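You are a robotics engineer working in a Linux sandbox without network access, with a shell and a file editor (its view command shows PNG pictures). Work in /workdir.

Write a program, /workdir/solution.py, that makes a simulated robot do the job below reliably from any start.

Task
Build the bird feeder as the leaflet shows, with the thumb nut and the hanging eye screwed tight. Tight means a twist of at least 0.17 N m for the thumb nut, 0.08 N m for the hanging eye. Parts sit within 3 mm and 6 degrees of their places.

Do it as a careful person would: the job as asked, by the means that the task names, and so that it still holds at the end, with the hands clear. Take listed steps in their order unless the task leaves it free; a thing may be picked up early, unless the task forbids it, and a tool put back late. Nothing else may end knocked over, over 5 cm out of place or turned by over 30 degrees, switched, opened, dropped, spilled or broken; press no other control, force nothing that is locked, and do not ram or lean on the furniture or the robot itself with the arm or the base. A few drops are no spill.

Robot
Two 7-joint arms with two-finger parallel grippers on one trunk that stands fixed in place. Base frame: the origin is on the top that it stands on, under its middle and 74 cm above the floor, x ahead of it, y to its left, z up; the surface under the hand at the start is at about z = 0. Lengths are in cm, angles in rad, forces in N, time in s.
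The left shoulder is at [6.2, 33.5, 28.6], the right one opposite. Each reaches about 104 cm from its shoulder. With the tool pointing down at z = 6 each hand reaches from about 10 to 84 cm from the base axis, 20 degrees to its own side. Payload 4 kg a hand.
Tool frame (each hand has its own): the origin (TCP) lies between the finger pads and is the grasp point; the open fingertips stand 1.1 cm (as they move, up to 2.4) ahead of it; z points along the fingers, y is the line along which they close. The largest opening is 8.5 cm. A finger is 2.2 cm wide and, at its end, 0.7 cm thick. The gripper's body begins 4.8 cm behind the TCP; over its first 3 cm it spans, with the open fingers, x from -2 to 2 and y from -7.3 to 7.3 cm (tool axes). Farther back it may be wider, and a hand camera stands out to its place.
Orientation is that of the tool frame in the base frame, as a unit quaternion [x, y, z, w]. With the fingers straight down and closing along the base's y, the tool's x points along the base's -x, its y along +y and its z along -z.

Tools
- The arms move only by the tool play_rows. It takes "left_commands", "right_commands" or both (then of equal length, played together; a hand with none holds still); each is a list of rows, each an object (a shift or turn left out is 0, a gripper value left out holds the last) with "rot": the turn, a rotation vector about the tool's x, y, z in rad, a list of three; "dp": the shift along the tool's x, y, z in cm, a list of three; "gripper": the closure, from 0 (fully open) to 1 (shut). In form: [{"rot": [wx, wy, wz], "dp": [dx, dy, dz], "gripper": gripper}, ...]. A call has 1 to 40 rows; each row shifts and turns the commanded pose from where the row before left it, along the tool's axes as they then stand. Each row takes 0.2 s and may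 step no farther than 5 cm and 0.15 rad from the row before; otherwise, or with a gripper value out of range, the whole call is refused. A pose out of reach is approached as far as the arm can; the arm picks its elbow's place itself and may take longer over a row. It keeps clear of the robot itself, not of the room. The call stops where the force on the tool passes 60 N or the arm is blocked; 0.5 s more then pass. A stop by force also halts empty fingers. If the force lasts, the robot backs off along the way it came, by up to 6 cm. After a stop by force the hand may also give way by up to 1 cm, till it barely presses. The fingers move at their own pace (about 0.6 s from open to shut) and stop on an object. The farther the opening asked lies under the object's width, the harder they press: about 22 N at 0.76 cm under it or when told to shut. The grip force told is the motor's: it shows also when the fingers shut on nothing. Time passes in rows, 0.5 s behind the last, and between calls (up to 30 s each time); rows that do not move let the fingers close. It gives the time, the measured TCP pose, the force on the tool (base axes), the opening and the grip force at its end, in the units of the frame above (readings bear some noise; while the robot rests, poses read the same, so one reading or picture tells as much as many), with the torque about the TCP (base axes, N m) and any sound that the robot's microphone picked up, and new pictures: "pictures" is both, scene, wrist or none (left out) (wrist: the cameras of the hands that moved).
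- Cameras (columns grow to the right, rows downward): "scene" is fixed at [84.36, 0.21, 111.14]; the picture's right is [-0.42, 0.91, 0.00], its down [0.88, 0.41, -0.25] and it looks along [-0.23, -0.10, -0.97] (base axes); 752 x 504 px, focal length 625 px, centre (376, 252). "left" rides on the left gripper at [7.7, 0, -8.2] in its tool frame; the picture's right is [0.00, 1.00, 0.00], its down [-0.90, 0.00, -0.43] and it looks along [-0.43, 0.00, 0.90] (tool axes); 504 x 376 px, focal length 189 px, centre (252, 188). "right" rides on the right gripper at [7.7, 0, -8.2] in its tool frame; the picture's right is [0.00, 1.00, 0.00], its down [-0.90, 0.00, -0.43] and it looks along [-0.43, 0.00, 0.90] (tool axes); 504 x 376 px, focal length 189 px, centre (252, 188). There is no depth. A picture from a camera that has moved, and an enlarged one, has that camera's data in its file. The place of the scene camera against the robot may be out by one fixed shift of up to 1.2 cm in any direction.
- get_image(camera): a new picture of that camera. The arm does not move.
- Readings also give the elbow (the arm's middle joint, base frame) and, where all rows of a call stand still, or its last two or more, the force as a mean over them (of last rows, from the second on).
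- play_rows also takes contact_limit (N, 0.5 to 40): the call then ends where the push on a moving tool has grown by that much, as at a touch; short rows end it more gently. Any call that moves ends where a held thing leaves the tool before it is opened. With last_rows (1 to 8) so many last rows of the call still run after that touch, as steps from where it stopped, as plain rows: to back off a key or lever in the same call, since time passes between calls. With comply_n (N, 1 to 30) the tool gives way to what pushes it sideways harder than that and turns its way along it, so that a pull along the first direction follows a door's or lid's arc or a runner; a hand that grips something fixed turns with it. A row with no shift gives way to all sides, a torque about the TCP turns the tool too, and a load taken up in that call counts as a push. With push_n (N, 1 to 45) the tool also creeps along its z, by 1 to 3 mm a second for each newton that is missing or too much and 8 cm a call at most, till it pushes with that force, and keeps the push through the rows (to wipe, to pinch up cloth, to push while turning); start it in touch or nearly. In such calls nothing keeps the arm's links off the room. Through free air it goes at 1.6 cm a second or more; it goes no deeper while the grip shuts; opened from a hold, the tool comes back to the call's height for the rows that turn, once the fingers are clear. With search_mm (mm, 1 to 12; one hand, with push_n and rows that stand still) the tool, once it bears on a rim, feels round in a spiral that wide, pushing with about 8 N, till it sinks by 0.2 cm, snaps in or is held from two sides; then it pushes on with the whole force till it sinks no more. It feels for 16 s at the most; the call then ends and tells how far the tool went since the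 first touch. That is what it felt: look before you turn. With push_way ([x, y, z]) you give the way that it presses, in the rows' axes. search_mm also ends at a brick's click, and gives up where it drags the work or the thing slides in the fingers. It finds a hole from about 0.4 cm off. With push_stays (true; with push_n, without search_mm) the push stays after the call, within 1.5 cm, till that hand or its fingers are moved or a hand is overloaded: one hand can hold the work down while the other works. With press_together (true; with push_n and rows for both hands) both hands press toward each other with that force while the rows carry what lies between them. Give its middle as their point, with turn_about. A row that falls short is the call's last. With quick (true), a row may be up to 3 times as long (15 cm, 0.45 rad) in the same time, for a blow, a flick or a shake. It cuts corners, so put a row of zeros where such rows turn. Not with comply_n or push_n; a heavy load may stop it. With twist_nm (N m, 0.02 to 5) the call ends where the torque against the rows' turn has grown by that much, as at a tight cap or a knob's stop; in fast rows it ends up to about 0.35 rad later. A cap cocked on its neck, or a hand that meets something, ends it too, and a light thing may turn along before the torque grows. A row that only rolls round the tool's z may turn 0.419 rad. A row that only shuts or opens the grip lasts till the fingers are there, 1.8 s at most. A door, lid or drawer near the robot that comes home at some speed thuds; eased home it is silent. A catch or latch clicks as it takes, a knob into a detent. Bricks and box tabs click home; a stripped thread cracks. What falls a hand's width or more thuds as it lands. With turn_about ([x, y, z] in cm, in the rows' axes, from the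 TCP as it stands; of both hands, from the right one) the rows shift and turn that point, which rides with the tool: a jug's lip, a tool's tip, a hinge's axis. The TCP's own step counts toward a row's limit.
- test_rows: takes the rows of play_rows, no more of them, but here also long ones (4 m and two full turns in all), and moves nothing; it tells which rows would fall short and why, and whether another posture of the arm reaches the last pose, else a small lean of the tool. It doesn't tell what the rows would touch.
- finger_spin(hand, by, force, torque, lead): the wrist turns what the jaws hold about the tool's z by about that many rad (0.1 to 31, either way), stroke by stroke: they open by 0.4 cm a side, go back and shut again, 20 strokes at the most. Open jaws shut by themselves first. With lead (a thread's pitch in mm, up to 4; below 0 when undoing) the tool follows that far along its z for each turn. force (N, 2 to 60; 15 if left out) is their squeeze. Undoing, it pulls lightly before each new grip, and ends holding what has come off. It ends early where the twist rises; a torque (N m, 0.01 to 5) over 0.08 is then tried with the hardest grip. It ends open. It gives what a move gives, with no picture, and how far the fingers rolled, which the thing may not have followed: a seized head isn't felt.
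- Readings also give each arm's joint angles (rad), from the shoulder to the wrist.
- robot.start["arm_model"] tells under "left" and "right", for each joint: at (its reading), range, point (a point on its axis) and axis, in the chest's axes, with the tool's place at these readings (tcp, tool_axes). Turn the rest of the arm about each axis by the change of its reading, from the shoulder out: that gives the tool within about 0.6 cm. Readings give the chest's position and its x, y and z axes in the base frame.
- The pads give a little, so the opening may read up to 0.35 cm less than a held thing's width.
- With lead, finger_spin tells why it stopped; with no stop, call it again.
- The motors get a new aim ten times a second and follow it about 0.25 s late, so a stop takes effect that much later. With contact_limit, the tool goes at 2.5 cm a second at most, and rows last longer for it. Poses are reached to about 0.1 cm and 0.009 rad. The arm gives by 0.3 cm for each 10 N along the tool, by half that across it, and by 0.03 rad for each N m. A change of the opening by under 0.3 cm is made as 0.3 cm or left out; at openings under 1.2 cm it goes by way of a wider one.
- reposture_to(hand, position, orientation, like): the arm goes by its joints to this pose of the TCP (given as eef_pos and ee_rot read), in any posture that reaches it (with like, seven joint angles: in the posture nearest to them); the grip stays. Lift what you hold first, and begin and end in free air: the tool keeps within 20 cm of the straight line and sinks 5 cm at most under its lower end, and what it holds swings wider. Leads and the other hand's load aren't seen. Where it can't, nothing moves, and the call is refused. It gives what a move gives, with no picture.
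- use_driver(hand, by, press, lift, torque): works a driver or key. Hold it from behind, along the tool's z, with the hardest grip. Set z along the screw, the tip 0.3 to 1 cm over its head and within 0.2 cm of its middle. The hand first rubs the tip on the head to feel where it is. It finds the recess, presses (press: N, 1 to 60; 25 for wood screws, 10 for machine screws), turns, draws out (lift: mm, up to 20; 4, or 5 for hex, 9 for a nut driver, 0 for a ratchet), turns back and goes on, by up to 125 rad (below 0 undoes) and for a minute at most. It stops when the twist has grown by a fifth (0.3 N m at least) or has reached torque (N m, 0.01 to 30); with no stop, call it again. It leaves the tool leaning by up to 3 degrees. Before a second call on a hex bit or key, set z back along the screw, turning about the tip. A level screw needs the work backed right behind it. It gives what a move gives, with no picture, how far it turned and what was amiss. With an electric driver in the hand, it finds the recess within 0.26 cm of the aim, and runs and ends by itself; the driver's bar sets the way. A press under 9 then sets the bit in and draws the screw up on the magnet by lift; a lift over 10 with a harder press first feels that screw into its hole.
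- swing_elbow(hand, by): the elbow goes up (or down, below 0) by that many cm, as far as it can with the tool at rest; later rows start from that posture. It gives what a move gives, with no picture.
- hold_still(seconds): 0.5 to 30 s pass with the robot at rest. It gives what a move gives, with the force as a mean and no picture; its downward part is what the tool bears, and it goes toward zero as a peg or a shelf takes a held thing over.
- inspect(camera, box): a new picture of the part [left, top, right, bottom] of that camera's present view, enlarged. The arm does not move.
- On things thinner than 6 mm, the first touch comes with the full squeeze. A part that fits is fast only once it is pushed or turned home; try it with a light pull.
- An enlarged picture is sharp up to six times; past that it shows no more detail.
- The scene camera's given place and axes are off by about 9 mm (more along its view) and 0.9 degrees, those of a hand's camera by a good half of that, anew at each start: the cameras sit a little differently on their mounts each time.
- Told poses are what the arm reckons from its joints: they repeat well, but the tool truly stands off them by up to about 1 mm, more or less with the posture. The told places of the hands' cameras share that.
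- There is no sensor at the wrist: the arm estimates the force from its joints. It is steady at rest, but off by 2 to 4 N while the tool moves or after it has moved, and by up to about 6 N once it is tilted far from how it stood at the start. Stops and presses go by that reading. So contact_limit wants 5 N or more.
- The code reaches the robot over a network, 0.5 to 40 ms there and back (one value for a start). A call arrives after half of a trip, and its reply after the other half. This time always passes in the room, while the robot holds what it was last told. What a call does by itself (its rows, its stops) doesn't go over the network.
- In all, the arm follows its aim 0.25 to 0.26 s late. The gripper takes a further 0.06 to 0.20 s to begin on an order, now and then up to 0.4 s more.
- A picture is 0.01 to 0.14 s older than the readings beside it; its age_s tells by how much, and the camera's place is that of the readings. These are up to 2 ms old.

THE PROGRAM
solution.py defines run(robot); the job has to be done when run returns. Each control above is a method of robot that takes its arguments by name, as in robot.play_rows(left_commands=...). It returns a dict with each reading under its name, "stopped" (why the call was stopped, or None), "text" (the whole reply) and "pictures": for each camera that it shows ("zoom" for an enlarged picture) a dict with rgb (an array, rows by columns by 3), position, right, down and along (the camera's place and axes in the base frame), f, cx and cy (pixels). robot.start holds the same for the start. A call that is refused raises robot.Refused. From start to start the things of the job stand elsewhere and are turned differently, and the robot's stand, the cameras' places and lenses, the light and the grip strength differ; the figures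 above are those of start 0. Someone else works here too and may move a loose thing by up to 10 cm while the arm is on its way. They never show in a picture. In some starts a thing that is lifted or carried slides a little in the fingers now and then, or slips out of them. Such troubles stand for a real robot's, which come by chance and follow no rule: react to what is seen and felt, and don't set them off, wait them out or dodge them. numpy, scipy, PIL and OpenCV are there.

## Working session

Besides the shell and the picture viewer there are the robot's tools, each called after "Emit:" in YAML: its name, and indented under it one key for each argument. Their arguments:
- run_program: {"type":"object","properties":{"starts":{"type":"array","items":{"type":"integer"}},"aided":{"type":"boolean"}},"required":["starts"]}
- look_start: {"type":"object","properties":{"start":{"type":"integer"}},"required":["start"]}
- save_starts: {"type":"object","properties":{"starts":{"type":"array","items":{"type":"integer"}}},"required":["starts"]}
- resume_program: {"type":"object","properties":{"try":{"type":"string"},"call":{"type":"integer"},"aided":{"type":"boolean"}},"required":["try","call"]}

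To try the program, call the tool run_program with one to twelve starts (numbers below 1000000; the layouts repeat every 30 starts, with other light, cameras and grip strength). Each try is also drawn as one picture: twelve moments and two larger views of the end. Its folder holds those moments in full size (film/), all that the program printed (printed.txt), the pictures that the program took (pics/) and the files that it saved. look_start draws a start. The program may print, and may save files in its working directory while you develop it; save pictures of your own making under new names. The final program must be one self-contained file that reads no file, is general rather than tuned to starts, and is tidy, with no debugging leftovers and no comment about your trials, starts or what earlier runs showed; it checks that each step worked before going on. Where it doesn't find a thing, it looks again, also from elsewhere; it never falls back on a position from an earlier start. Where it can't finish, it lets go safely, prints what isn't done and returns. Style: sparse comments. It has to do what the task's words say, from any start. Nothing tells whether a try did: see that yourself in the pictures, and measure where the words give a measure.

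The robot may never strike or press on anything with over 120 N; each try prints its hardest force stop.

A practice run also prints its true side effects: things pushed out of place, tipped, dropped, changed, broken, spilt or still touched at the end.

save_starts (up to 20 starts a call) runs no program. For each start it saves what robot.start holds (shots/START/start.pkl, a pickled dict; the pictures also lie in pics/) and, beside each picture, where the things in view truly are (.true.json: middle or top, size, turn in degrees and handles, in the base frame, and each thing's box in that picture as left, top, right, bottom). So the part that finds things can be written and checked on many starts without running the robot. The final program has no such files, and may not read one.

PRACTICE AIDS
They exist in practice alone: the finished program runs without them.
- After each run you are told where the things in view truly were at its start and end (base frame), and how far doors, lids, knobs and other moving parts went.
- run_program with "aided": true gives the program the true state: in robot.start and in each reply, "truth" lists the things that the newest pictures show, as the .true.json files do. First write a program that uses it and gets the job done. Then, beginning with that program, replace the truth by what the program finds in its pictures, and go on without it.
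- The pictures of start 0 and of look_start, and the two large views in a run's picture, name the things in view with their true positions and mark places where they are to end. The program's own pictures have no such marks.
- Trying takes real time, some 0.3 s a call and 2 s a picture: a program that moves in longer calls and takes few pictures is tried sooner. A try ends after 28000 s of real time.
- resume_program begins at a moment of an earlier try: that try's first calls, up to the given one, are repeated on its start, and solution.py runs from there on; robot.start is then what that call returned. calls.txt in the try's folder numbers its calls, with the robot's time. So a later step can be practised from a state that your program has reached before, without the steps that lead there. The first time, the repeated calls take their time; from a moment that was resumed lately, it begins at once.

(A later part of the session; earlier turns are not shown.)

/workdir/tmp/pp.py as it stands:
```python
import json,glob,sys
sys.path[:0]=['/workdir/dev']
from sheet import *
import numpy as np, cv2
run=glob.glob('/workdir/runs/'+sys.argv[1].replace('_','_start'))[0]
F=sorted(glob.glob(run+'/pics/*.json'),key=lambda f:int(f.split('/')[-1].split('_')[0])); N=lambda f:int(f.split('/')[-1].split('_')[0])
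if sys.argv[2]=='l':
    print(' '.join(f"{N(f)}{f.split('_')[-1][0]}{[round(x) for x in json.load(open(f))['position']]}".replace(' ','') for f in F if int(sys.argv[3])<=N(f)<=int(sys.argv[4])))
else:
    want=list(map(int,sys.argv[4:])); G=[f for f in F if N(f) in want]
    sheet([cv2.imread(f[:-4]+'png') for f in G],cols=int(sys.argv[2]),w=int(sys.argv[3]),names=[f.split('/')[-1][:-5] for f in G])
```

View /workdir/runs/050_start542/film.png

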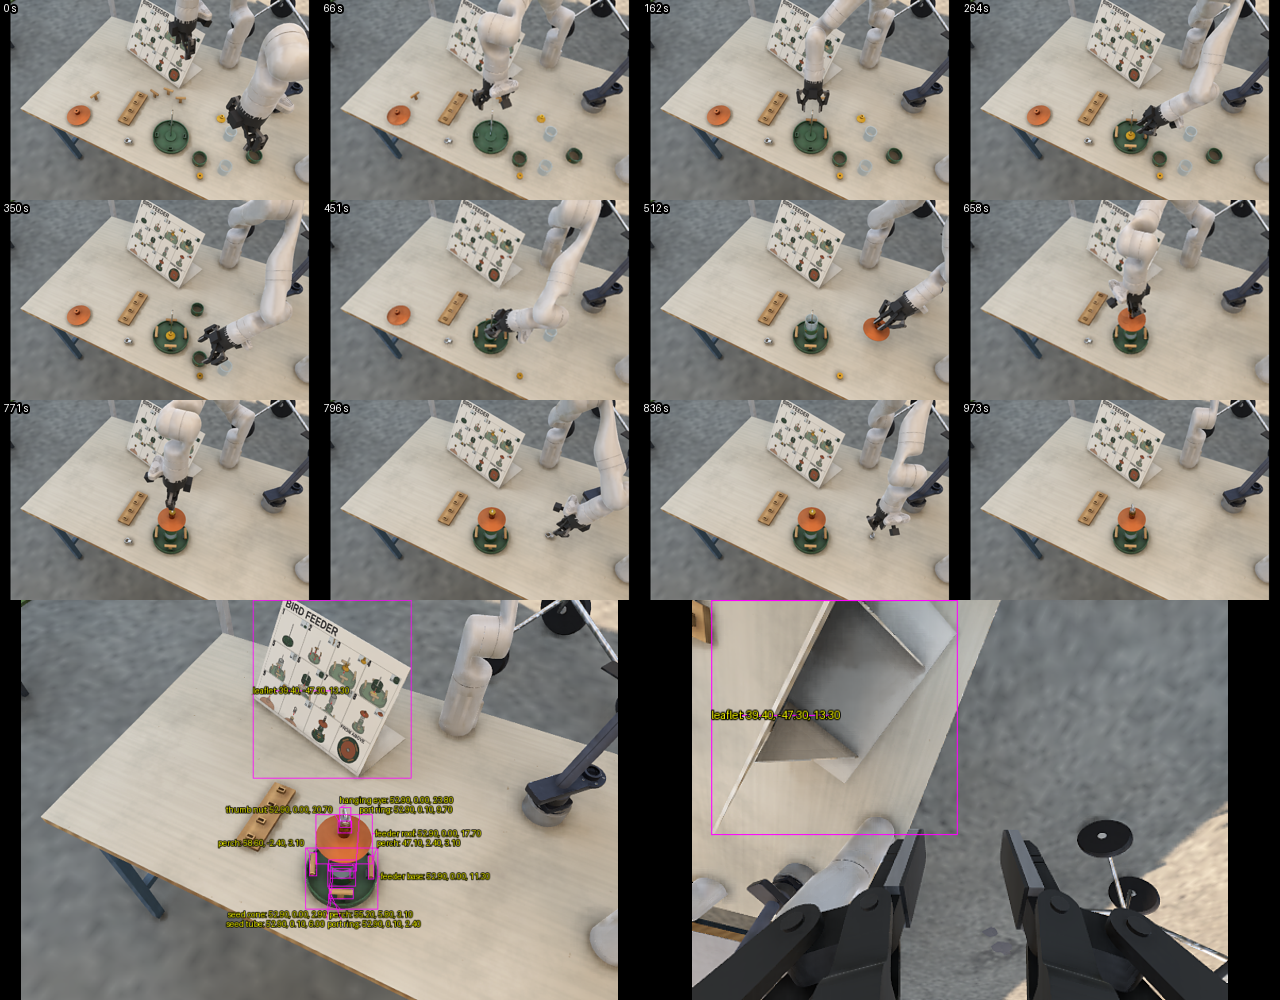

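```bash
cd /workdir && ls runs/050_start54[0249]/film; cat dev/sheet.py; python3 tmp/pp.py 050_540 l 1 400
```

```text
runs/050_start540/film:
00_0s.png
01_72s.png
02_141s.png
03_226s.png
04_365s.png
05_413s.png
06_505s.png
07_617s.png
08_825s.png
09_856s.png
10_920s.png
11_1023s.png

runs/050_start542/film:
00_0s.png
01_66s.png
02_162s.png
03_264s.png
04_350s.png
05_451s.png
06_512s.png
07_658s.png
08_771s.png
09_796s.png
10_836s.png
11_973s.png

runs/050_start544/film:
00_0s.png
01_90s.png
02_203s.png
03_343s.png
04_463s.png
05_543s.png
06_588s.png
07_771s.png
08_840s.png
09_895s.png
10_923s.png
11_1100s.png

runs/050_start549/film:
00_0s.png
01_61s.png
02_112s.png
03_197s.png
04_320s.png
05_365s.png
06_433s.png
07_474s.png
08_602s.png
09_788s.png
10_852s.png
11_989s.png
import cv2,numpy as np
def sheet(ims,out='/workdir/tmp/a.jpg',cols=3,w=None,names=None,q=88):
    ims=[i.copy() for i in ims]
    if w: ims=[cv2.resize(i,(w,round(i.shape[0]*w/i.shape[1])),interpolation=cv2.INTER_AREA) for i in ims]
    H=max(i.shape[0] for i in ims); W=max(i.shape[1] for i in ims)
    ims=[cv2.copyMakeBorder(i,0,H-i.shape[0],0,W-i.shape[1],0) for i in ims]
    for i,n in zip(ims,names or []): cv2.putText(i,str(n),(4,16),0,.5,(0,0,255),1,16)
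    while len(ims)%cols: ims.append(0*ims[0])
    cv2.imwrite(out,np.vstack([np.hstack(ims[i:i+cols]) for i in range(0,len(ims),cols)]),[1,q])
8s[81,26,107] 9z[81,26,107] 14r[43,-11,36] 16z[43,-11,36] 17z[43,-11,36] 18z[43,-11,36] 19z[43,-11,36] 22z[55,-14,36] 23z[55,-14,36] 25z[47,-24,36] 26z[47,-24,36] 29z[46,-29,33] 30z[46,-29,33] 32z[59,-23,33] 33z[59,-23,33] 37s[81,26,107] 38z[81,26,107] 39z[81,26,107] 40z[81,26,107] 41s[81,26,107] 42z[81,26,107] 43z[81,26,107] 44z[81,26,107] 45z[81,26,107] 46z[81,26,107] 48z[81,26,107] 49z[81,26,107] 50z[81,26,107] 51z[81,26,107] 52z[81,26,107] 53z[81,26,107] 54z[81,26,107] 55z[81,26,107] 56z[81,26,107] 68l[49,-25,36] 70z[49,-25,36] 71z[49,-25,36] 72z[49,-25,36] 73z[49,-25,36] 76z[40,-15,36] 77z[40,-15,36] 79z[53,-11,36] 80z[53,-11,36] 83z[56,-8,33] 84z[56,-8,33] 86z[42,-6,33] 87z[42,-6,33] 88s[81,26,107] 101l[69,16,17] 102s[81,26,107] 103z[69,16,17] 106z[69,16,10] 108z[69,16,10] 111z[69,16,17] 114z[47,0,17] 115z[47,0,17] 117z[47,0,14] 118z[47,0,14] 123z[47,-1,11] 129z[47,0,10] 133z[47,3,15] 134s[81,26,107] 141r[75,-32,17] 142s[81,26,107] 143z[75,-32,17] 146z[75,-32,10] 148z[75,-32,10] 150z[75,-32,17] 154s[81,26,107] 155z[81,26,107] 156z[81,26,107] 157z[81,26,107] 158z[81,26,107] 159z[81,26,107] 163s[81,26,107] 164z[81,26,107] 169r[69,-10,17] 170s[81,26,107] 171z[69,-10,17] 174z[69,-10,10] 176z[69,-10,10] 178z[69,-10,17] 182z[48,-34,18] 183z[48,-34,18] 185z[48,-34,14] 186z[48,-34,14] 190z[48,-34,10] 195z[48,-36,16] 196s[81,26,107] 200r[60,-23,17] 201s[81,26,107] 202z[60,-23,17] 205z[60,-24,9] 207z[60,-24,10] 209z[60,-24,17] 213z[64,-17,17] 214z[64,-17,17] 216z[64,-17,14] 217z[64,-17,14] 221z[64,-17,10] 225z[66,-17,16] 226s[81,26,107] 230r[66,-35,15] 231s[81,26,107] 232z[66,-35,14] 235z[66,-35,7] 237z[66,-35,8] 239z[66,-35,15] 244s[81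,26,107] 245z[81,26,107] 246z[81,26,107] 247z[81,26,107] 248z[81,26,107] 251s[81,26,107] 252z[81,26,107] 256r[19,18,15] 257s[81,26,107] 258z[19,18,15] 261z[19,18,8] 263z[19,18,8] 265z[19,18,15] 274r[35,9,21] 275s[81,26,107] 276z[35,9,21] 282r[36,9,21] 283s[81,26,107] 289l[39,7,17] 290s[81,26,107] 291z[39,7,17] 294z[39,7,10] 296z[39,7,10] 298z[39,7,17] 301z[31,-18,18] 302z[31,-18,18] 304z[31,-18,15] 305z[31,-18,15] 310z[31,-18,11] 314z[29,-18,16] 315s[81,26,107] 319l[30,-10,13] 320s[81,26,107] 321z[30,-10,13] 324z[30,-10,6] 326z[30,-10,6] 328z[30,-10,13] 331z[36,-18,36] 332z[36,-18,36] 334z[36,-18,31] 335z[36,-18,31] 338z[36,-18,27] 342z[36,-18,8] 346z[32,-18,12] 347s[81,26,107] 351l[56,-8,13] 352s[81,26,107] 353z[56,-8,13] 354s[81,26,107] 362l[67,7,13] 363s[81,26,107] 364z[67,7,13] 367z[67,7,6] 369z[67,7,6] 371z[67,7,13] 374z[47,-5,36] 375z[47,-5,36] 377z[46,-6,31] 378z[46,-6,31] 388z[46,-6,7] 392z[46,-2,12] 393s[81,26,107] 397l[44,28,12] 398s[81,26,107] 399z[44,28,12]
```

```bash
cd /workdir && ls dev; grep -n "^def \|^class " solution.py | awk -F'[ (:]' '{printf "%s:%s ", $1,$3}'
```

```text
a_base.py
b_kin.py
c_solid.py
d_parts.py
dims.py
e_move.py
ed.py
ext.py
f_see.py
f_spot.py
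fake.py
final.sh
g_look.py
gv.py
h_plan.py
k_work.py
m_main.py
mk.sh
sheet.py
t1.py
t2.py
t3.py
t4.py
t_all.py
t_drop.py
t_res.py
t_survey.py
t_x.py
x0.py
x1.py
x2.py
x3.py
19:Failed 23:Stuck 27:vec 31:norm 35:unit 40:wrap 44:turn 48:rotvec_of 52:about 60:rot_x 64:rot_y 68:rot_z 72:heading 76:bearing 80:tool_axes 85:Pose 128:Chain 213:polygon_distance 222:spaced 227:outward_normals 232:quads 238:Lathe 295:Prism 337:box 341:cylinder 345:torus 349:distance_to 362:fingertip 368:hand_solids 389:hand_skin 400:socket_walls 449:Thing 472:Seat 493:Blocked 498:Leg 508:Arm 866:Rig 969:grown 973:past_balls 982:View 1097:seen_edges 1110:edge_motion 1120:strongest_edges 1134:Fit 1142:fit_shape 1205:lens_error_from 1242:find_leaflet 1273:outlines 1280:colour_of 1290:resting 1297:rests 1306:Matcher 1345:alike 1350:attitudes 1358:locate 1387:blobs 1400:on_table 1410:best_turn 1425:zoom_box 1435:table_colour 1450:Camera 1579:SceneCamera 1602:HandCamera 1684:standing 1697:levelled 1708:port_turn 1734:Grip 1742:grips 1775:makeshift_grips 1802:symmetries 1808:rest_of 1815:layings 1834:settled 1842:Visit 1858:ease 1867:good_visits 1881:best_visit 1885:on_rod 1889:half_turn 1893:in_the_dark 1901:ways_to_take 1915:visit_to_take 1919:visit_to_seat 1936:visits_to_lay 1948:table_points 1954:free_spots 1962:good_spots 1977:takings 1992:Planner 2086:Moved 2090:use 2096:hover 2113:examine 2130:survey 2186:search_seats 2200:check_surroundings 2213:visiting 2231:measure_hold 2241:sight_loose 2256:grasp 2286:take 2293:let_go 2300:lay 2321:lower 2327:slide_down 2336:enter 2355:sight_base 2379:line_up 2403:run_down 2438:spin_tight 2451:screw 2473:screw_on 2482:seat_part 2518:get_ready 2545:set_aside 2558:fetch 2575:deliver 2596:advance 2610:persist 2625:clear_away 2638:run 
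```

```bash
cd /workdir && sed -n 2225,2647p solution.py
```

```text
        if arrived and rise > 0.5:
            with contextlib.suppress(Failed):
                arm.go([arm.pose.shifted(rise * UP)], step=1.0)
        raise


def measure_hold(arm):
    """Looks how the thing sits in the fingers."""
    fit = arm.camera.fit_held()
    hold = arm.pose.inverse() @ fit.pose
    if fit.support < 0.4 or abs(arm.gap - arm.grip.width) > 0.45:
        arm.setbacks += 2
        raise Failed(f"the {arm.held.kind} does not sit right in the fingers")
    arm.hold, arm.held.pose = hold, fit.pose


def sight_loose(arm, thing, doubt):
    """Looks at a thing that is about to be taken and puts its pose right."""
    view = arm.camera.close_up(thing.kind, thing.pose, 0.4 + 2 * doubt)
    fit = arm.camera.fit_standing(thing, doubt, [view], lean=0.1 * (rest_of(thing) == len(RESTS[thing.kind])))
    if fit.count < 50:
        return
    if fit.support < 0.42:
        arm.rig.refute(thing)
        raise Moved(f"the {thing.kind} is not where it was")
    pose = standing(thing, fit.pose)
    if thing.kind == "ring" and thing.level:
        pose = pose @ port_turn(view, Thing("ring", fit.pose))
    thing.pose, thing.doubt = pose, 0.0


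def grasp(visit):
    """Goes down and shuts the fingers on the thing, unless a closer look calls for another plan."""
    arm, thing, tool = visit.arm, visit.thing, visit.place.inverse() @ visit.tool
    arm.set_gap(visit.legs[0].gap)
    check_surroundings(visit)
    sight_loose(arm, thing, 0.25 + thing.doubt)
    down = replace(visit.legs[1], pose=thing.pose @ tool, room=0.6 * visit.legs[1].room, table=0.03)
    above = down.pose.shifted(visit.legs[0].pose.p - visit.tool.p)
    if thing.pose.apart(visit.place, 6) > 1.5 or not arm.way_clear(above, [down]):
        return False
    arm.go([above, above.shifted(-2 * UP)])
    arm.go([down.pose], contact_limit=10)
    sight_loose(arm, thing, 0.12)
    if down.pose.apart(thing.pose @ tool, 3) > 0.5:
        raise Moved(f"the {thing.kind} has shifted")
    arm.set_gap(0)
    if abs(arm.gap - visit.grip.width) > 0.45:
        arm.set_gap(down.gap)
        arm.barred.append(down.pose)
        arm.rig.refute(thing)
        raise Failed(f"the fingers did not shut on the {thing.kind} as planned")
    hold = arm.pose.inverse() @ thing.pose
    arm.held, arm.grip, arm.setbacks = thing, visit.grip, 0
    arm.hold = hold.shifted(vec(0, tool.inverse().p[1] - hold.p[1], 0))
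    fit = arm.camera.fit_standing(thing, 0.1)
    if fit.support > 0.5:
        arm.hold = arm.pose.inverse() @ fit.pose
    return True


def take(visit):
    with visiting(visit) as arm:
        if grasp(visit):
            arm.go([arm.aim.shifted(visit.legs[0].pose.p - visit.tool.p)], step=1.5)
            measure_hold(arm)


def let_go(arm, gap):
    arm.held.pose = arm.pose @ arm.hold
    arm.held = None
    arm.set_gap(arm.gap + 0.3)
    arm.set_gap(gap)


def lay(visit):
    """Sets the held thing down on the table; feels its way from higher up if it is unsure of the hold."""
    thing, sure = visit.thing, False
    with visiting(visit) as arm:
        check_surroundings(visit)
        with contextlib.suppress(Failed):
            measure_hold(arm)
            sure = True
        tool = visit.place @ arm.hold.inverse()
        arm.go([tool.shifted((0.8 if sure else 4) * UP)], step=2)
        arm.go([tool.shifted(-0.05 * UP)], step=0.2, strict=False, contact_limit=7)
        let_go(arm, visit.legs[1].gap)
        thing.pose = settled(thing.kind, visit.place)
        thing.doubt = 0.2 if thing.pose is visit.place else 0.5
        arm.go([tool.shifted(RISE * UP)], step=1.5)
        if sure and layings(thing.kind, arm.grip)[0] < len(RESTS[thing.kind]):
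            arm.camera.review(arm.camera.view(), [thing])
        else:
            arm.rig.forget(thing)


def lower(arm, place, step=0.2, limit=7):
    """Lowers the held thing towards a place till it bears; tells how much of the way is left."""
    arm.go([place.shifted(-0.15 * UP) @ arm.hold.inverse()], step=step, strict=False, contact_limit=limit)
    return (arm.pose @ arm.hold).p[2] - place.p[2]


def slide_down(arm, place):
    """Lowers the held thing along the rod. The force reading is rough, so it takes two stops at one height to make a catch."""
    left = math.inf
    while left > 0.3:
        before, left = left, lower(arm, place, 0.5, 10)
        if left > max(0.3, before - 1):
            raise Failed(f"the {arm.held.kind} catches on the way down")


def enter(arm, place, height):
    """Sinks the held thing to a height over a place; where it bears on the rim, tries again a little to either side.
    Gives the place as it was found."""
    across = unit(arm.pose.R[:, 0] * vec(1, 1, 0))
    for k, side in [(0, 0), (1, 0), (-1, 0), (2, 0), (-2, 0), (0, 1), (0, -1), (3, 0), (-3, 0)]:
        aim = place.shifted(0.1 * (k * across + side * np.cross(UP, across)) + height * UP)
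        if k or side:
            if not arm.tool_clear([aim @ arm.hold.inverse()], Leg(None, arm.gap, 0.15)):
                break
            arm.go([arm.aim.shifted(0.4 * UP)])
            arm.go_exactly(aim.shifted((left + 0.3) * UP) @ arm.hold.inverse())
        lower(arm, aim)
        measure_hold(arm)
        left = (arm.pose @ arm.hold).p[2] - aim.p[2]
        if left < 0.25:
            return aim.shifted(-height * UP)
    raise Failed(f"the {arm.held.kind} does not go in")


def sight_base(arm, views, mouth):
    """The base's pose as this arm sees it, truest at the mouth. Once the roof is on, that shows where the rod is."""
    rig, base = arm.rig, arm.rig.base
    roof = next((thing for thing in rig.of_kind("roof") if thing.fitted), None)

    def fit_base(views, pose, doubt):
        spread = doubt * vec(1, 1, 0.4, 0.01, 0.01, 0.22)
        return fit_shape(views, "base", pose, spread, others=arm.camera.beside(base), centre=pose @ mouth)

    fit = arm.camera.fit_standing(roof, 0.4, views) if roof else fit_base(views, base.pose, 0.2)
    if fit.support < 0.4:
        rig.forget(base)
        raise Moved("the base is not where it was")
    pose = fit.pose
    if roof:
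        pose = base.pose.shifted(fit.pose.p - roof.pose.p)
        rig.move(base, standing(base, pose))
        rod = fit_base(views[-1:], pose, 0.06)
        pose = rod.pose if rod.support > 0.7 else pose
    seen = Pose(pose @ mouth - rot_z(pose.yaw) @ mouth, rot_z(pose.yaw))
    rig.move(base, standing(base, seen))
    return seen


def line_up(visit):
    """Brings the held thing just over its socket or the rod's tip; gives its place as this arm sees it."""
    arm, base, seat = visit.arm, visit.arm.rig.base, visit.seat
    mouth = seat.pose.p + seat.depth * UP if seat.kind == "perch" else ROD_TOP * UP
    relative = base.pose.inverse() @ visit.place
    around = mouth + np.array([[1, 1, 0.5], [-1, -1, -1.5], [1, -1, 0], [-1, 1, 0]])

    def over(height):
        return (seen @ relative).shifted((mouth[2] - relative.p[2] + height) * UP) @ arm.hold.inverse()

    if seat.kind == "roof":
        arm.go([arm.aim @ Pose((-8, 0, 0))], rest=2)
    views = [arm.camera.view(base.pose @ DISH), arm.camera.view(base.pose @ around)]
    seen = sight_base(arm, views, mouth)
    if seat.kind == "roof":
        arm.go([over(RISE)])
    arm.go([over(2.5)], rest=2)
    measure_hold(arm)
    if seat.kind != "roof":
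        seen = sight_base(arm, views + [arm.camera.view(base.pose @ around)], mouth)
    arm.go_exactly(over(0.4))
    return seen @ relative


def run_down(arm, strokes, depth):
    """Screws the held thing down by half turns; tells whether it came to a firm stop."""
    top, width = arm.aim, arm.gap
    centre = top @ (arm.hold.p * vec(1, 0, 1))
    square = Pose(centre, rot_z(top.yaw)) @ arm.grip.tool

    def at(stroke, angle):
        return (square if stroke else top).turned(-angle * UP, centre).shifted(-min(0.05 * stroke, depth) * UP)

    for stroke in range(strokes):
        if stroke:
            arm.set_gap(3.6)
            if stroke == 1:
                arm.go([at(stroke, PI)])
            arm.go([at(stroke, PI / 2), at(stroke, 0)], swing=0.4)
            arm.go_exactly(at(stroke, 0))
            arm.set_gap(0)
        angle = 0.0
        while angle < PI - 0.05:
            ahead = [at(stroke, a) for a in (PI / 2, PI) if a > angle + 0.05]
            free = arm.go(ahead, swing=0.12, strict=False, twist_nm=0.3)
            angle = PI if free else max(angle + 0.02, wrap(top.yaw - arm.pose.yaw - PI / 2) + PI / 2)
            if not free and arm.held.kind == "nut":
                return True
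            for _ in range(0 if free else 6):
                prised = arm.gap > width + 0.025
                angle += 0.03 if prised else 0.06
                arm.go([at(stroke, angle)], rest=2, strict=False)
                if prised and arm.gap > width + 0.025:
                    return True
            if arm.gap > width + 0.025 and arm.held.kind == "eye":
                return True
    return False


def spin_tight(arm, seat):
    """Tightens the nut, with the fingertips well off the roof, till the twist has risen twice in a row; tells whether it did."""
    height, firm = (seat.pose @ arm.grip.tool).p[2] + 0.3, 0
    for _ in range(6):
        arm.aim = arm.pose
        arm.go([Pose(vec(*arm.pose.p[:2], height), arm.pose.R)])
        reply = arm.rig.call("finger_spin", hand=arm.name, by=12.6, lead=1.0, torque=0.3)
        firm = firm + 1 if any(word in (reply["stopped"] or "") for word in ("torque asked", "too hard")) else 0
        if firm == 2:
            return True
    return False


def screw(arm, seat):
    """Screws the nut or the eye tight; the flat eye prises the fingers apart when it is."""
    thing, base = arm.held, arm.rig.base
    thing.fitted, base.doubt = True, 0.4
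    try:
        tight = run_down(arm, 12 if thing.kind == "nut" else 16, max(0.0, (arm.aim @ arm.hold).p[2] - seat.pose.p[2]))
    finally:
        if arm.held:
            let_go(arm, 3.6)
    if thing.kind == "nut":
        tight = spin_tight(arm, seat)
    arm.set_gap(4.0)
    arm.go([arm.pose @ Pose((0, 0, -6))], step=2)
    place = sight_base(arm, [arm.camera.close_up("nut", thing.pose, 3.0)], ROD_TOP * UP) @ seat.pose
    thing.pose = Pose(place.p, rot_z(thing.pose.yaw))
    fit = arm.camera.fit_standing(thing, 0.08, sink=0.3)
    if fit.support > 0.55 and fit.pose.p[2] > place.p[2] + 0.3:
        thing.pose, tight = fit.pose, False
    if not tight:
        raise Failed(f"the {thing.kind} does not come tight")


def screw_on(visit, seat):
    """Takes up the screwing of a part that is on the rod already; tells whether it is tight now."""
    with visiting(visit) as arm:
        if not grasp(visit):
            return False
        screw(arm, seat)
        return True


def seat_part(visit):
    thing, seat = visit.thing, visit.seat
    visit.arm.setbacks += 1
    with visiting(visit) as arm:
        place = line_up(visit)
        if seat.kind in ("cone", "roof") + SCREWED:
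            place = enter(arm, place, ROD_TOP - (0.37 if seat.kind == "eye" else 1.5) - seat.pose.p[2])
        if seat.kind in SCREWED:
            left = lower(arm, place) if seat.kind == "nut" else (arm.pose @ arm.hold).p[2] - place.p[2]
            arm.go([place.shifted((left - 0.05) * UP) @ arm.hold.inverse()], strict=False)
            return screw(arm, seat)
        if seat.kind != "perch":
            slide_down(arm, place.shifted((seat.depth + 0.8) * UP))
        for last in (False, False, True):
            if seat.kind in ("ring", "tube"):
                arm.go_exactly(place.shifted((seat.depth + 0.5) * UP) @ arm.hold.inverse())
            enter(arm, place, 0.0)
            if last or seat.kind != "ring" or abs(wrap(thing.pose.yaw - place.yaw)) < 2.5 * DEG:
                break
            arm.go([arm.aim.shifted((seat.depth + 0.5) * UP)], step=0.3)
        let_go(arm, visit.legs[1].gap)
        arm.go([arm.pose @ Pose((0, 0, -6))], step=2)
        thing.pose = place
        fit = arm.camera.fit_standing(thing, 0.15, sink=0.3, lean=0.03)
        if fit.support < 0.3 or norm(fit.pose.p - place.p) > 0.35 or fit.pose.tilt > 5 * DEG:
            arm.rig.forget(thing)
            raise Failed(f"the {thing.kind} does not sit in its place")
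        thing.pose, thing.fitted = Pose(arm.rig.base.pose @ seat.pose.p, place.R), True


# ---------------------------------------------------------------- the job

# A poor picture can also make a fit fail in its arithmetic.
TROUBLES = (Failed, ArithmeticError, ValueError, LookupError, cv2.error)


def get_ready(rig):
    """Clears the view, sets the cameras right by the base, and finds everything."""
    for arm in rig.arms.values():
        arm.go([Pose(vec(*arm.pose.p[:2], max(HIGH, arm.pose.p[2])), arm.pose.R)], strict=False)
    for arm in rig.arms.values():
        arm.park()
    survey(rig, ("base",), ("base", "leaflet"))
    for arm in 2 * sorted(rig.arms.values(), key=lambda arm: abs(norm((rig.base.centre - arm.chain.shoulder)[:2]) - 45)):
        for thing in rig.of_kind("base") + rig.of_kind("holder") + rig.of_kind("roof"):
            if not arm.camera.calibrated:
                with contextlib.suppress(Failed):
                    use(arm)
                    arm.camera.calibrate(thing)
        if arm.camera.calibrated and not rig.scene.calibrated:
            for each in (arm, arm.other):
                each.uncover(rig.base.pose @ DISH)
            rig.scene.calibrate(rig.base)
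            for leaflet in rig.of_kind("leaflet") if rig.scene.calibrated else ():
                rig.forget(leaflet)
            rig.scene.search(rig.scene.view())
            if "leaflet" in rig.missing():
                survey(rig, (), ("leaflet",))
    if not rig.workers():
        raise Failed("neither hand gets a good look at the base")
    rig.ready = True


def set_aside(arm):
    """Leaves the held thing on a roomy spot near by, a new one each time; if need be, however it falls."""
    rig, thing = arm.rig, arm.held
    spots = sorted(good_spots(rig, thing, arm, [arm], 12), key=lambda spot: sum(norm(spot - old) < 5 for old in rig.sidings))
    for grip, spot in itertools.product((arm.grip, replace(arm.grip, tool=arm.hold.inverse(), final=False)), spots):
        visit = best_visit(visits_to_lay(arm, thing, arm.hold, grip, spot), 2)
        if visit:
            arm.grip = grip
            rig.sidings.append(spot)
            return lay(visit)
    raise Stuck(f"there is no room to set the {thing.kind} down")


def fetch(rig, seats):
    """Takes the part that comes next, or clears the way to it."""
    kind = seats[0].kind
    started = [thing for thing in rig.of_kind(kind) if thing.fitted and kind in SCREWED]
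    if started:
        visits = list(filter(None, (visit_to_take(arm, started[0], GRIPS[kind][0]) for arm in rig.workers())))
        if not visits:
            raise Failed(f"the {kind} cannot be reached")
        if screw_on(min(visits, key=lambda visit: visit.cost), seats[0]):
            seats.clear()
        return
    visit = Planner(rig, seats).choose([thing for thing in rig.loose() if thing.kind == kind])
    take(visit)
    if visit.aside and visit.arm.held:
        set_aside(visit.arm)


def deliver(arm, seats):
    """Brings the held part to its seat, or else to where it can be taken better; with ample room if there is any."""
    def to_seat():
        return arm.grip.final and arm.setbacks < 2 and visit_to_seat(arm, arm.held, arm.hold, arm.grip.width, seats)

    def to_table():
        return Planner(arm.rig, seats).relay(arm, arm.held, arm.hold, arm.grip)

    plans = (to_seat, to_table) if arm.held.kind == seats[0].kind else ()
    for plan, ample in itertools.product(plans, (arm.rig.supposing, contextlib.nullcontext)):
        with ample():
            visit = plan()
        if visit and visit.seat:
            seat_part(visit)
            return seats.remove(visit.seat)
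        if visit:
            arm.vain_grips.append(arm.grip)
            return lay(visit)
    return set_aside(arm)


def advance(rig, seats):
    """Does the next thing towards filling one of the seats."""
    arm = next((arm for arm in rig.arms.values() if arm.held), None)
    if "base" in rig.missing():
        survey(rig, ("base",))
    if arm and arm.held:
        deliver(arm, seats)
        return
    search_seats(rig, seats)
    if seats:
        survey(rig, ("base", seats[0].kind))
        fetch(rig, seats)


def persist(work, done, setbacks):
    """Repeats some work till it is done, through so many setbacks."""
    for _ in range(4 * setbacks):
        if done():
            return
        try:
            work()
        except TROUBLES as trouble:
            print(f"Setback: {trouble}.")
            setbacks -= 4 if isinstance(trouble, Stuck) else 1
            if setbacks <= 0:
                raise
    raise Failed("the work makes no headway")


def clear_away(rig):
    """Sets down what is held and takes the hands away."""
    for arm in sorted(rig.arms.values(), key=lambda arm: arm is not rig.active):
        with contextlib.suppress(*TROUBLES):
            persist(lambda: set_aside(arm), lambda: arm.held is None, 3)
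        with contextlib.suppress(*TROUBLES):
            if arm.held:
                arm.go([arm.pose.shifted(-arm.pose.p[2] * UP)], step=0.5, strict=False, contact_limit=7)
                let_go(arm, min(arm.gap + 2, OPEN))
        with contextlib.suppress(*TROUBLES):
            arm.park()


def run(robot):
    rig, steps = Rig(robot), [list(seats) for seats in STEPS]
    try:
        persist(lambda: get_ready(rig), lambda: rig.ready, 5)
        for seats in steps:
            persist(lambda: advance(rig, seats), lambda: not seats, 8 + 2 * len(seats))
        print("The feeder is built.")
    except TROUBLES as trouble:
        print(f"Stopped: {trouble}. Not done:", ", ".join(seat.kind for seats in steps for seat in seats))
    clear_away(rig)
```

```bash
cd /workdir && python3 tmp/pp.py 050_540 3 520 346 371 374 375 388 392
```

```text
(no output)
```

View /workdir/tmp/a.jpg

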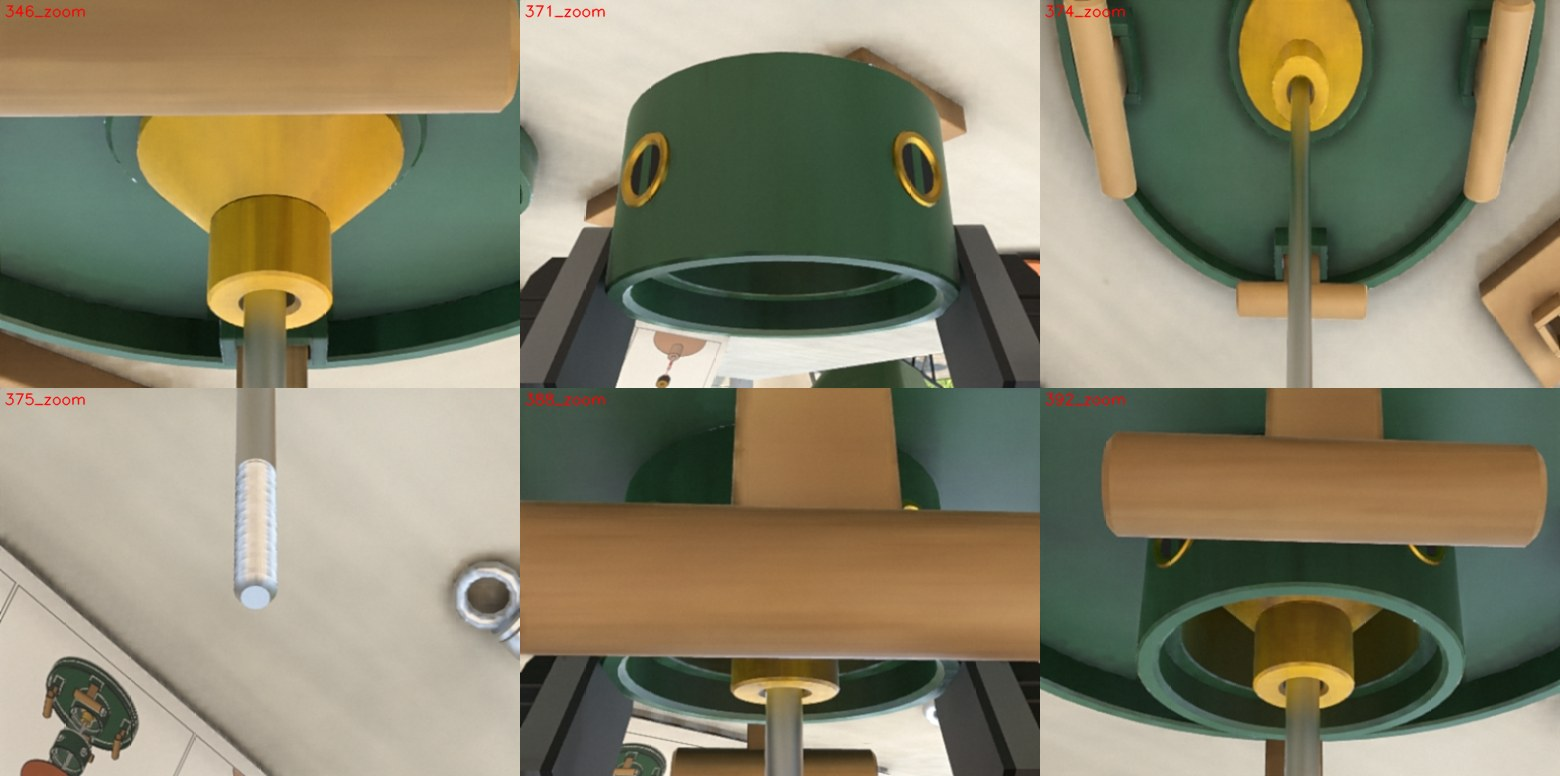

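```bash
cd /workdir && sed -n 449,492p solution.py; sed -n 982,1205p solution.py
```

```text
class Thing:
    kind: str
    pose: Pose
    doubt: float = 0.0
    fitted: bool = False

    @property
    def centre(self):
        return self.pose @ BOUNDS[self.kind][0]

    @property
    def level(self):
        return abs(self.pose.R[2, 2]) > 0.995

    def distance(self, points, within):
        distance = np.full(len(points), float(within))
        near = np.flatnonzero(((points - self.centre) ** 2).sum(1) < (BOUNDS[self.kind][1] + max(within, 0)) ** 2)
        if len(near):
            distance[near] = distance_to(SOLIDS[self.kind], self.pose.local(points[near]), within)
        return distance


@dataclass(eq=False)
class Seat:
    """Where a part belongs, in the base's frame, and how deep it goes in there."""
    kind: str
    pose: Pose
    depth: float


STEPS = [[Seat("perch", socket, SOCKET_TOP - FLOOR) for socket in SOCKETS]] + [
    [Seat(kind, Pose(z * UP), depth)] for kind, z, depth in (
        ("cone", 1.5, 0.0), ("ring", FLOOR, 0.5), ("tube", 3.3, 0.7), ("ring", 8.1, 0.7), ("tube", 10.6, 0.7),
        ("roof", 15.32, 0.7), ("nut", 19.92, 2.58), ("eye", 21.82, 0.68))]


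# ---------------------------------------------------------------- moving

OPEN = 8.5
HIGH = 40.0
ROW_STEP, ROW_SWING = 4.5, 0.14
LEVERS = vec(80, 80, 60, 60, 30, 35, 12)


class View:
    """A picture with its camera; error corrects the camera's told place, white is the table's colour in it."""

    def __init__(self, picture, error=None, white=(190, 180, 165), hand=None, balls=()):
        self.rgb = np.asarray(picture["rgb"])
        axes = np.column_stack([picture["right"], picture["down"], picture["along"]])
        self.told = Pose(picture["position"], Rotation.from_matrix(axes).as_matrix())
        self.frame = self.told @ (error or Pose())
        self.f, self.middle = float(picture["f"]), vec(picture["cx"], picture["cy"]) - 0.5
        self.size = vec(*self.rgb.shape[1::-1])
        self.white, self.hand, self.balls, self.tints = np.array(white, np.float32), hand, balls, {}
        self.smooth = cv2.GaussianBlur(self.rgb.astype(np.float32), (0, 0), 0.8)

    def tint(self, name):
        """How well each pixel has a colour, from 0 to 1."""
        if name not in self.tints:
            r, g, b = np.moveaxis(np.log((self.smooth + 4) / (self.white + 4)), 2, 0)
            hue, reach, least = TINTS[name]
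            off = np.abs(wrap(np.arctan2(b - g, r - g) / DEG - hue, 360))
            fitting = np.clip(2.5 - 2 * off / reach, 0, 1) * np.clip(np.hypot(r - g, b - g) / least - 0.5, 0, 1)
            self.tints[name] = fitting.astype(np.float32)
        return self.tints[name]

    def project(self, points):
        c = self.frame.local(points)
        return self.f * c[..., :2] / np.maximum(c[..., 2:], 1e-3) + self.middle

    def rays(self, pixels):
        flat = (np.asarray(pixels, float) - self.middle) / self.f
        return np.concatenate([flat, np.ones_like(flat[..., :1])], -1) @ self.frame.R.T

    def on_level(self, pixels, z):
        rays = self.rays(pixels)
        return self.frame.p + rays * (z - self.frame.p[2]) / np.minimum(rays[..., 2:], -1e-3)

    def scale(self, point):
        """Pixels to the centimetre at a point."""
        return self.f / max(self.frame.local(point)[2], 1.0)

    def shows(self, points, border=2):
        pixels = self.project(points)
        return (pixels > border).all(-1) & (pixels < self.size - 1 - border).all(-1) & (self.frame.local(points)[..., 2] > 1)

    def sample(self, image, pixels):
        pixels = np.asarray(pixels, np.float32)
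        return cv2.remap(image, pixels[..., 0], pixels[..., 1], cv2.INTER_LINEAR, borderMode=cv2.BORDER_REPLICATE)

    def unhidden(self, points, things):
        """Which points have a free line to the camera."""
        to_eye = self.frame.p - points
        length = np.linalg.norm(to_eye, axis=1)
        free, gone = past_balls(points, self.frame.p, self.balls), np.full(len(points), 0.08)
        if self.hand and length.max(initial=0) > 18:
            free &= (length < 18) | (self.sample(self.hand_mask, self.project(points)[None])[0] == 0)
        live = np.flatnonzero(free)
        things = [thing for thing in things if thing.kind != "tube" or not thing.fitted]
        while len(live):
            here = points[live] + to_eye[live] * (gone[live] / length[live])[:, None]
            within = 1.5 + gone[live].min() / 4
            distance = np.min([np.full(len(live), within)] + [thing.distance(here, within) for thing in things], 0)
            if self.hand:
                distance = np.minimum(distance, distance_to(self.hand[1], self.hand[0].local(here), within + 0.1) - 0.06)
            free[live[distance < -0.015]] = False
            gone[live] += np.maximum(distance, 0.07 + 0.05 * gone[live])
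            live = live[free[live] & (gone[live] < length[live] - 2)]
        return free

    def patch(self, centre, radius, scale):
        """The view turned straight at a point, with so many pixels to the centimetre there."""
        along, size = unit(centre - self.frame.p), 2 * round(radius * scale) + 1
        right = unit(np.cross(self.frame.R[:, 1], along))
        patch = View({"rgb": np.zeros((size, size, 3), np.uint8), "position": self.frame.p, "right": right,
                      "down": np.cross(along, right), "along": along, "f": scale * norm(centre - self.frame.p),
                      "cx": size / 2, "cy": size / 2}, None, self.white, self.hand, self.balls)
        points = self.frame.p + 100 * patch.rays(np.dstack(np.meshgrid(np.arange(size), np.arange(size))))
        source = cv2.GaussianBlur(self.rgb.astype(np.float32), (0, 0), max(0.5, 0.7 * self.scale(centre) / scale))
        patch.smooth = np.where(self.shows(points, 0)[..., None], self.sample(source, self.project(points)), self.white)
        patch.rgb = patch.smooth.astype(np.uint8)
        return patch

    def silhouette(self, facets):
        mask = np.zeros(self.rgb.shape[:2], np.uint8)
        corners = self.project(facets[(self.frame.local(facets)[..., 2] > 1).all(1)])
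        for quad in np.rint(8 * corners[(corners.max(1) > 0).all(1) & (corners.min(1) < self.size).all(1)]).astype(np.int32):
            cv2.fillConvexPoly(mask, quad, 1, shift=3)
        return mask

    def hand_mask(self):
        facets = np.vstack([self.hand[0] @ solid.facets() for solid in self.hand[1]])
        return grown(self.silhouette(facets), min(math.ceil(0.012 * self.f), 15))

    def covered(self, things, margin):
        """The pixels that known things or the robot take up."""
        mask = self.silhouette(np.vstack([thing.pose @ FACETS[thing.kind] for thing in things] + [np.zeros((0, 4, 3))]))
        if self.hand:
            mask |= self.hand_mask
        for centre, radius in self.balls:
            if self.frame.local(centre)[2] > radius:
                cv2.circle(mask, np.rint(self.project(centre)).astype(int), round(radius * self.scale(centre)), 1, -1)
        return grown(mask, margin) > 0

    def edge_profiles(self, pixels, normals, reach, kind, painted):
        """The slope of colour along each outward normal, from -reach to reach, and how like the thing's edge it is."""
        steps = np.arange(-reach - 0.5, reach + 1)[None, :, None] * normals[:, None]
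        along = normals[:, None, ::-1] * vec(1, -1)
        colours = sum(self.sample(self.smooth, pixels[:, None] + steps + k * along) for k in (-2.0, 0.0, 2.0)) / 3
        slope = np.linalg.norm(np.diff(colours, axis=1), axis=2)
        clear = slope / (slope + 0.3 * np.sqrt(20 + colours.mean(2)[:, 1:] + colours.mean(2)[:, :-1]))
        if kind not in ("tube", "eye"):
            tint = self.sample(self.tint(TINT_OF[kind]), pixels[:, None] + steps[:, 1:] - 3 * normals[:, None])
            clear *= 1 - 0.65 * painted[:, None] * (1 - tint)
        return slope, clear


def seen_edges(view, thing, others, count):
    """Edge points of a thing that a view shows, in the thing's frame, their directions, and which are painted."""
    eye, spacing = thing.pose.local(view.frame.p), max(4 / view.scale(thing.centre), 0.06)
    found = [solid.edges(eye, spacing) for solid in SOLIDS[thing.kind]]
    points, ways, outs = (np.concatenate(part) for part in zip(*found))
    painted = np.repeat([solid.painted for solid in SOLIDS[thing.kind]], [len(edges[0]) for edges in found])
    ways *= np.where((np.cross(ways, points - eye) * outs).sum(1, keepdims=True) < 0, -1, 1)
    keep = np.flatnonzero(view.shows(thing.pose @ points, 4))
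    keep = keep[np.linspace(0, len(keep) - 1, min(len(keep), 2 * count)).astype(int)]
    keep = keep[view.unhidden(thing.pose @ points[keep], [thing] * (thing.kind != "tube") + others)]
    return points[keep], ways[keep], painted[keep]


def edge_motion(view, points, ways, centre):
    """Pixels and normals of edge points, and their motion across the edge with a shift and a turn about centre."""
    pixels = view.project(points)
    along = unit(view.project(points + 0.01 * ways) - pixels)
    normals = along[:, ::-1] * vec(1, -1)
    c = view.frame.local(points)
    slope = view.f / c[:, 2:] * np.column_stack([normals, -(normals * c[:, :2]).sum(1) / c[:, 2]]) @ view.frame.R.T
    return pixels, normals, np.hstack([slope, np.cross(points - centre, slope)])


def strongest_edges(view, pixels, normals, width, kind, painted):
    """The offset of the likeliest edge from each pixel, and how clear it is (0 to 1)."""
    reach = math.ceil(2.5 * width) + 1
    slope, clear = view.edge_profiles(pixels, normals, reach, kind, painted)
    offsets = np.arange(-reach + 1, reach)
    left, middle, right = slope[:, :-2], slope[:, 1:-1], slope[:, 2:]
    clear = clear[:, 1:-1] * (middle >= left) * (middle > right)
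    best = np.argmax(clear ** 2 * np.exp(-0.5 * (offsets / width) ** 2), 1)
    rows = np.arange(len(best))
    a, b, c = left[rows, best], middle[rows, best], right[rows, best]
    return offsets[best] + np.clip(0.5 * (a - c) / np.minimum(a - 2 * b + c, -1e-6), -0.5, 0.5), clear[rows, best]


@dataclass
class Fit:
    pose: Pose
    support: float = 0.0
    count: int = 0
    centre: np.ndarray = None
    information: np.ndarray = field(default_factory=lambda: np.zeros((6, 6)))


def fit_shape(views, kind, pose, spread, axes=np.eye(3), others=(), centre=None, search=True, count=350):
    """Fits a thing to the edges in pictures. spread: its doubt in shift and turn along axes, about centre."""
    centre = pose @ BOUNDS[kind][0] if centre is None else centre
    basis = np.kron(np.eye(2), axes) * spread
    others = [thing for thing in others if thing.kind != "trunk"]
    x = np.zeros(6)

    def posed(x):
        twist = basis @ x
        return pose.turned(twist[3:], centre).shifted(twist[:3])

    def in_views(x, edges):
        now, pivot = posed(x), centre + (basis @ x)[:3]
        for view, (points, ways, painted) in zip(views, edges):
            if len(points):
                pixels, normals, motion = edge_motion(view, now @ points, ways @ now.R.T, pivot)
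                yield view, pixels, normals, painted, motion @ basis

    random = np.random.default_rng(0)
    for size in (1.0, 0.3) if search else ():
        edges = [seen_edges(view, Thing(kind, posed(x)), others, count // 2) for view in views]
        profiles = []
        for view, pixels, normals, painted, motion in in_views(x, edges):
            typical = np.median(np.linalg.norm(motion, axis=1)) * size
            reach = int(np.clip(3.5 * typical, 5, 120))
            clear = view.edge_profiles(pixels, normals, reach, kind, painted)[1]
            profiles.append((clear.astype(np.float32), motion, reach, typical))
        if not profiles:
            return Fit(pose)
        mean, scatter = np.zeros(6), np.eye(6) * size ** 2
        for blur in (0.14, 0.1, 0.07, 0.04):
            trials = np.vstack([mean, random.multivariate_normal(mean, scatter * 1.5, 1500)])
            score = -0.002 * ((x + trials) ** 2).sum(1)
            for clear, motion, reach, typical in profiles:
                soft = cv2.dilate(clear, np.ones((1, 1 + 2 * int(blur * typical)), np.uint8))
                soft = cv2.GaussianBlur(soft, (0, 1), max(0.6, blur * typical / 2))
                index = np.clip(np.rint(trials @ motion.T).astype(int) + reach, 0, 2 * reach)
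                score += soft[np.arange(len(soft)), index].sum(1) / sum(len(p[0]) for p in profiles)
            elite = trials[np.argsort(-score)[:25]]
            mean, scatter = elite[:3].mean(0), np.cov(elite.T) + np.eye(6) * (blur * size / 3) ** 2
        x = x + mean
    for width, fresh in ((4, True), (2.5, False), (1.5, True), (1.2, False)):
        if fresh:
            edges = [seen_edges(view, Thing(kind, posed(x)), others, count) for view in views]
        found = []
        for view, pixels, normals, painted, motion in in_views(x, edges):
            coarse = max(1.0, view.scale(centre) * (0.055 if kind == "nut" else 0.028))
            offsets, clear = strongest_edges(view, pixels, normals, width * coarse, kind, painted)
            found.append((offsets / coarse, clear, motion / coarse))
        if not found:
            return Fit(pose)
        offsets, clear, motion = (np.concatenate(part) for part in zip(*found))
        step = np.zeros(6)
        for _ in range(6):
            weight = 0.3 * clear ** 2 / (1 + ((offsets - motion @ step) / (0.6 * width)) ** 2) ** 2
            normal = motion.T @ (motion * weight[:, None])
            step = np.linalg.solve(normal + np.eye(6), motion.T @ (weight * offsets) - x)
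        x = x + step
    support = np.mean(np.clip(clear / 0.55, 0, 1) ** 2 * (np.abs(offsets - motion @ step) < 1.3))
    back = np.linalg.inv(basis)
    return Fit(posed(x), float(support), len(offsets), centre + (basis @ x)[:3], back.T @ normal @ back)


def lens_error_from(sightings, pose):
```

```bash
cd /workdir && python3 tmp/pp.py 050_547 l 280 700; echo; python3 tmp/pp.py 050_540 l 400 720; cat runs/050_start547/pics/$(ls runs/050_start547/pics | grep json | tail -1)
```

```text
280s[59,31,104] 281z[62,-18,13] 284z[62,-18,6] 286z[62,-18,6] 288z[62,-18,13] 291z[51,-20,36] 292z[51,-20,36] 294z[51,-20,32] 295z[51,-20,32] 300z[51,-20,27] 303z[51,-20,8] 307z[52,-23,13] 308s[59,31,104] 317r[45,9,13] 318s[59,31,104] 319z[45,9,13] 320s[59,31,104] 324r[44,7,13] 325s[59,31,104] 326z[44,7,13] 329z[44,7,6] 331z[44,7,6] 333z[44,7,13] 343z[48,-21,36] 344z[48,-21,36] 346z[48,-21,31] 347z[48,-21,31] 355z[48,-21,7] 359z[49,-25,11] 360s[59,31,104] 364r[42,17,12] 365s[59,31,104] 366z[42,17,12] 369z[42,17,5] 371z[42,17,5] 373z[42,17,12] 376z[51,-20,35] 377z[51,-20,35] 379z[51,-20,30] 380z[51,-20,30] 387z[51,-20,9] 391z[53,-24,13] 392s[59,31,104] 393z[59,31,104] 397r[50,8,13] 398s[59,31,104] 399z[50,8,13] 400s[59,31,104] 404r[47,6,13] 405s[59,31,104] 406z[47,6,13] 409z[47,6,6] 411z[47,6,6] 413z[47,6,13] 421z[37,-2,36] 422z[37,-2,36] 424z[37,-2,31] 425z[37,-2,31] 432z[37,-1,15] 436z[37,-1,15] 442z[37,-2,14] 447z[35,1,19] 448s[59,31,104] 452r[13,9,14] 453s[59,31,104] 454z[13,9,14] 457z[13,9,7] 459z[13,9,7] 461z[13,9,14] 464z[37,-2,36] 465z[37,-2,36] 467z[37,-2,32] 468z[37,-2,32] 476z[37,-2,17] 480z[35,1,22] 481s[59,31,104] 485r[58,-33,20] 486s[59,31,104] 487z[58,-33,20] 490z[57,-32,13] 492z[57,-32,13] 494z[57,-32,20] 498z[46,-10,43] 499z[46,-10,43] 502z[40,-5,39] 505z[40,-4,34] 508z[40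,-5,29] 513z[40,-5,35] 514s[59,31,104] 515z[59,31,104] 519r[23,1,18] 520s[59,31,104] 521z[59,31,104] 522z[23,1,18] 525z[23,1,11] 527z[23,1,11] 529z[23,0,18] 532z[40,-4,41] 533z[40,-4,41] 535z[40,-5,36] 536z[40,-5,36] 539z[40,-4,32] 571z[52,-13,37] 572z[52,-13,37] 573s[59,31,104] 574z[59,31,104] 580l[74,-7,20] 581s[59,31,104] 582z[59,31,104] 583z[74,-7,20] 586z[74,-7,13] 588z[74,-7,13] 590z[74,-7,20] 593l[36,-1,10] 594s[59,31,104] 595z[36,-1,10] 601l[36,-1,10] 602s[59,31,104] 606l[51,4,19] 607s[59,31,104] 608z[51,4,19] 611z[51,4,12] 613z[51,4,12] 615z[51,4,19] 622z[52,-14,42] 623z[52,-14,42] 625z[51,-14,37] 626z[51,-14,37] 629z[52,-14,35] 690z[39,-5,40] 691z[39,-5,40]

402z[44,28,5] 404z[44,28,5] 406z[44,28,12] 409z[49,-6,35] 410z[49,-6,35] 412z[50,-6,30] 413z[50,-6,30] 421z[50,-6,9] 425z[51,-2,13] 426s[81,26,107] 430z[23,4,13] 433z[22,3,6] 435z[22,3,6] 437z[22,3,13] 440z[47,-6,36] 441z[47,-6,36] 443z[47,-6,32] 444z[47,-6,32] 451z[47,-6,14] 455z[47,-2,19] 456s[81,26,107] 460l[54,26,14] 461s[81,26,107] 462z[54,26,14] 465z[55,26,7] 467z[55,26,7] 469z[55,26,14] 472z[47,-6,36] 473z[47,-6,36] 475z[46,-6,32] 476z[46,-6,32] 482z[46,-6,17] 486z[46,-2,22] 487s[81,26,107] 493r[85,-40,23] 494s[81,26,107] 495z[85,-40,23] 498z[85,-40,16] 500z[85,-40,16] 502z[85,-40,23] 506z[44,-17,44] 507z[44,-17,44] 510z[52,-18,41] 514z[52,-18,37] 517z[52,-18,31] 521z[51,-18,37] 522s[81,26,107] 523z[81,26,107] 527r[55,8,18] 528s[81,26,107] 529z[55,8,18] 532z[55,8,11] 534z[55,8,11] 536z[55,8,18] 539z[55,-17,40] 540z[55,-17,40] 542z[55,-17,36] 543z[55,-17,36] 548z[55,-17,32] 628z[55,-18,37] 629z[55,-18,37] 630s[81,26,107] 631z[81,26,107] 635r[47,-30,11] 636s[81,26,107] 637z[47,-30,11] 640z[47,-30,4] 642z[47,-30,4] 644s[81,26,107] 647s[81,26,107] 648z[81,26,107] 649z[81,26,107] 653r[62,-31,19] 654s[81,26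,107] 655z[62,-31,19] 658z[62,-31,12] 660z[62,-31,12] 662z[62,-31,19] 665z[51,-11,42] 666z[51,-11,42] 668z[51,-11,38] 669z[51,-11,38] 673z[51,-11,35] 678z[51,-10,34]
{"position": [38.85, -5.26, 40.19], "right": [0.6096, 0.7927, -0.0014], "down": [0.7169, -0.5505, 0.4278], "along": [0.3384, -0.2617, -0.9039], "f": 1126.4, "cx": 263.9, "cy": 208.9, "age_s": 0.108}
```

```bash
cd /workdir && python3 tmp/pp.py 050_547 4 400 409 411 413 421 424 432 436 442 447 464 480 498
```

```text
(no output)
```

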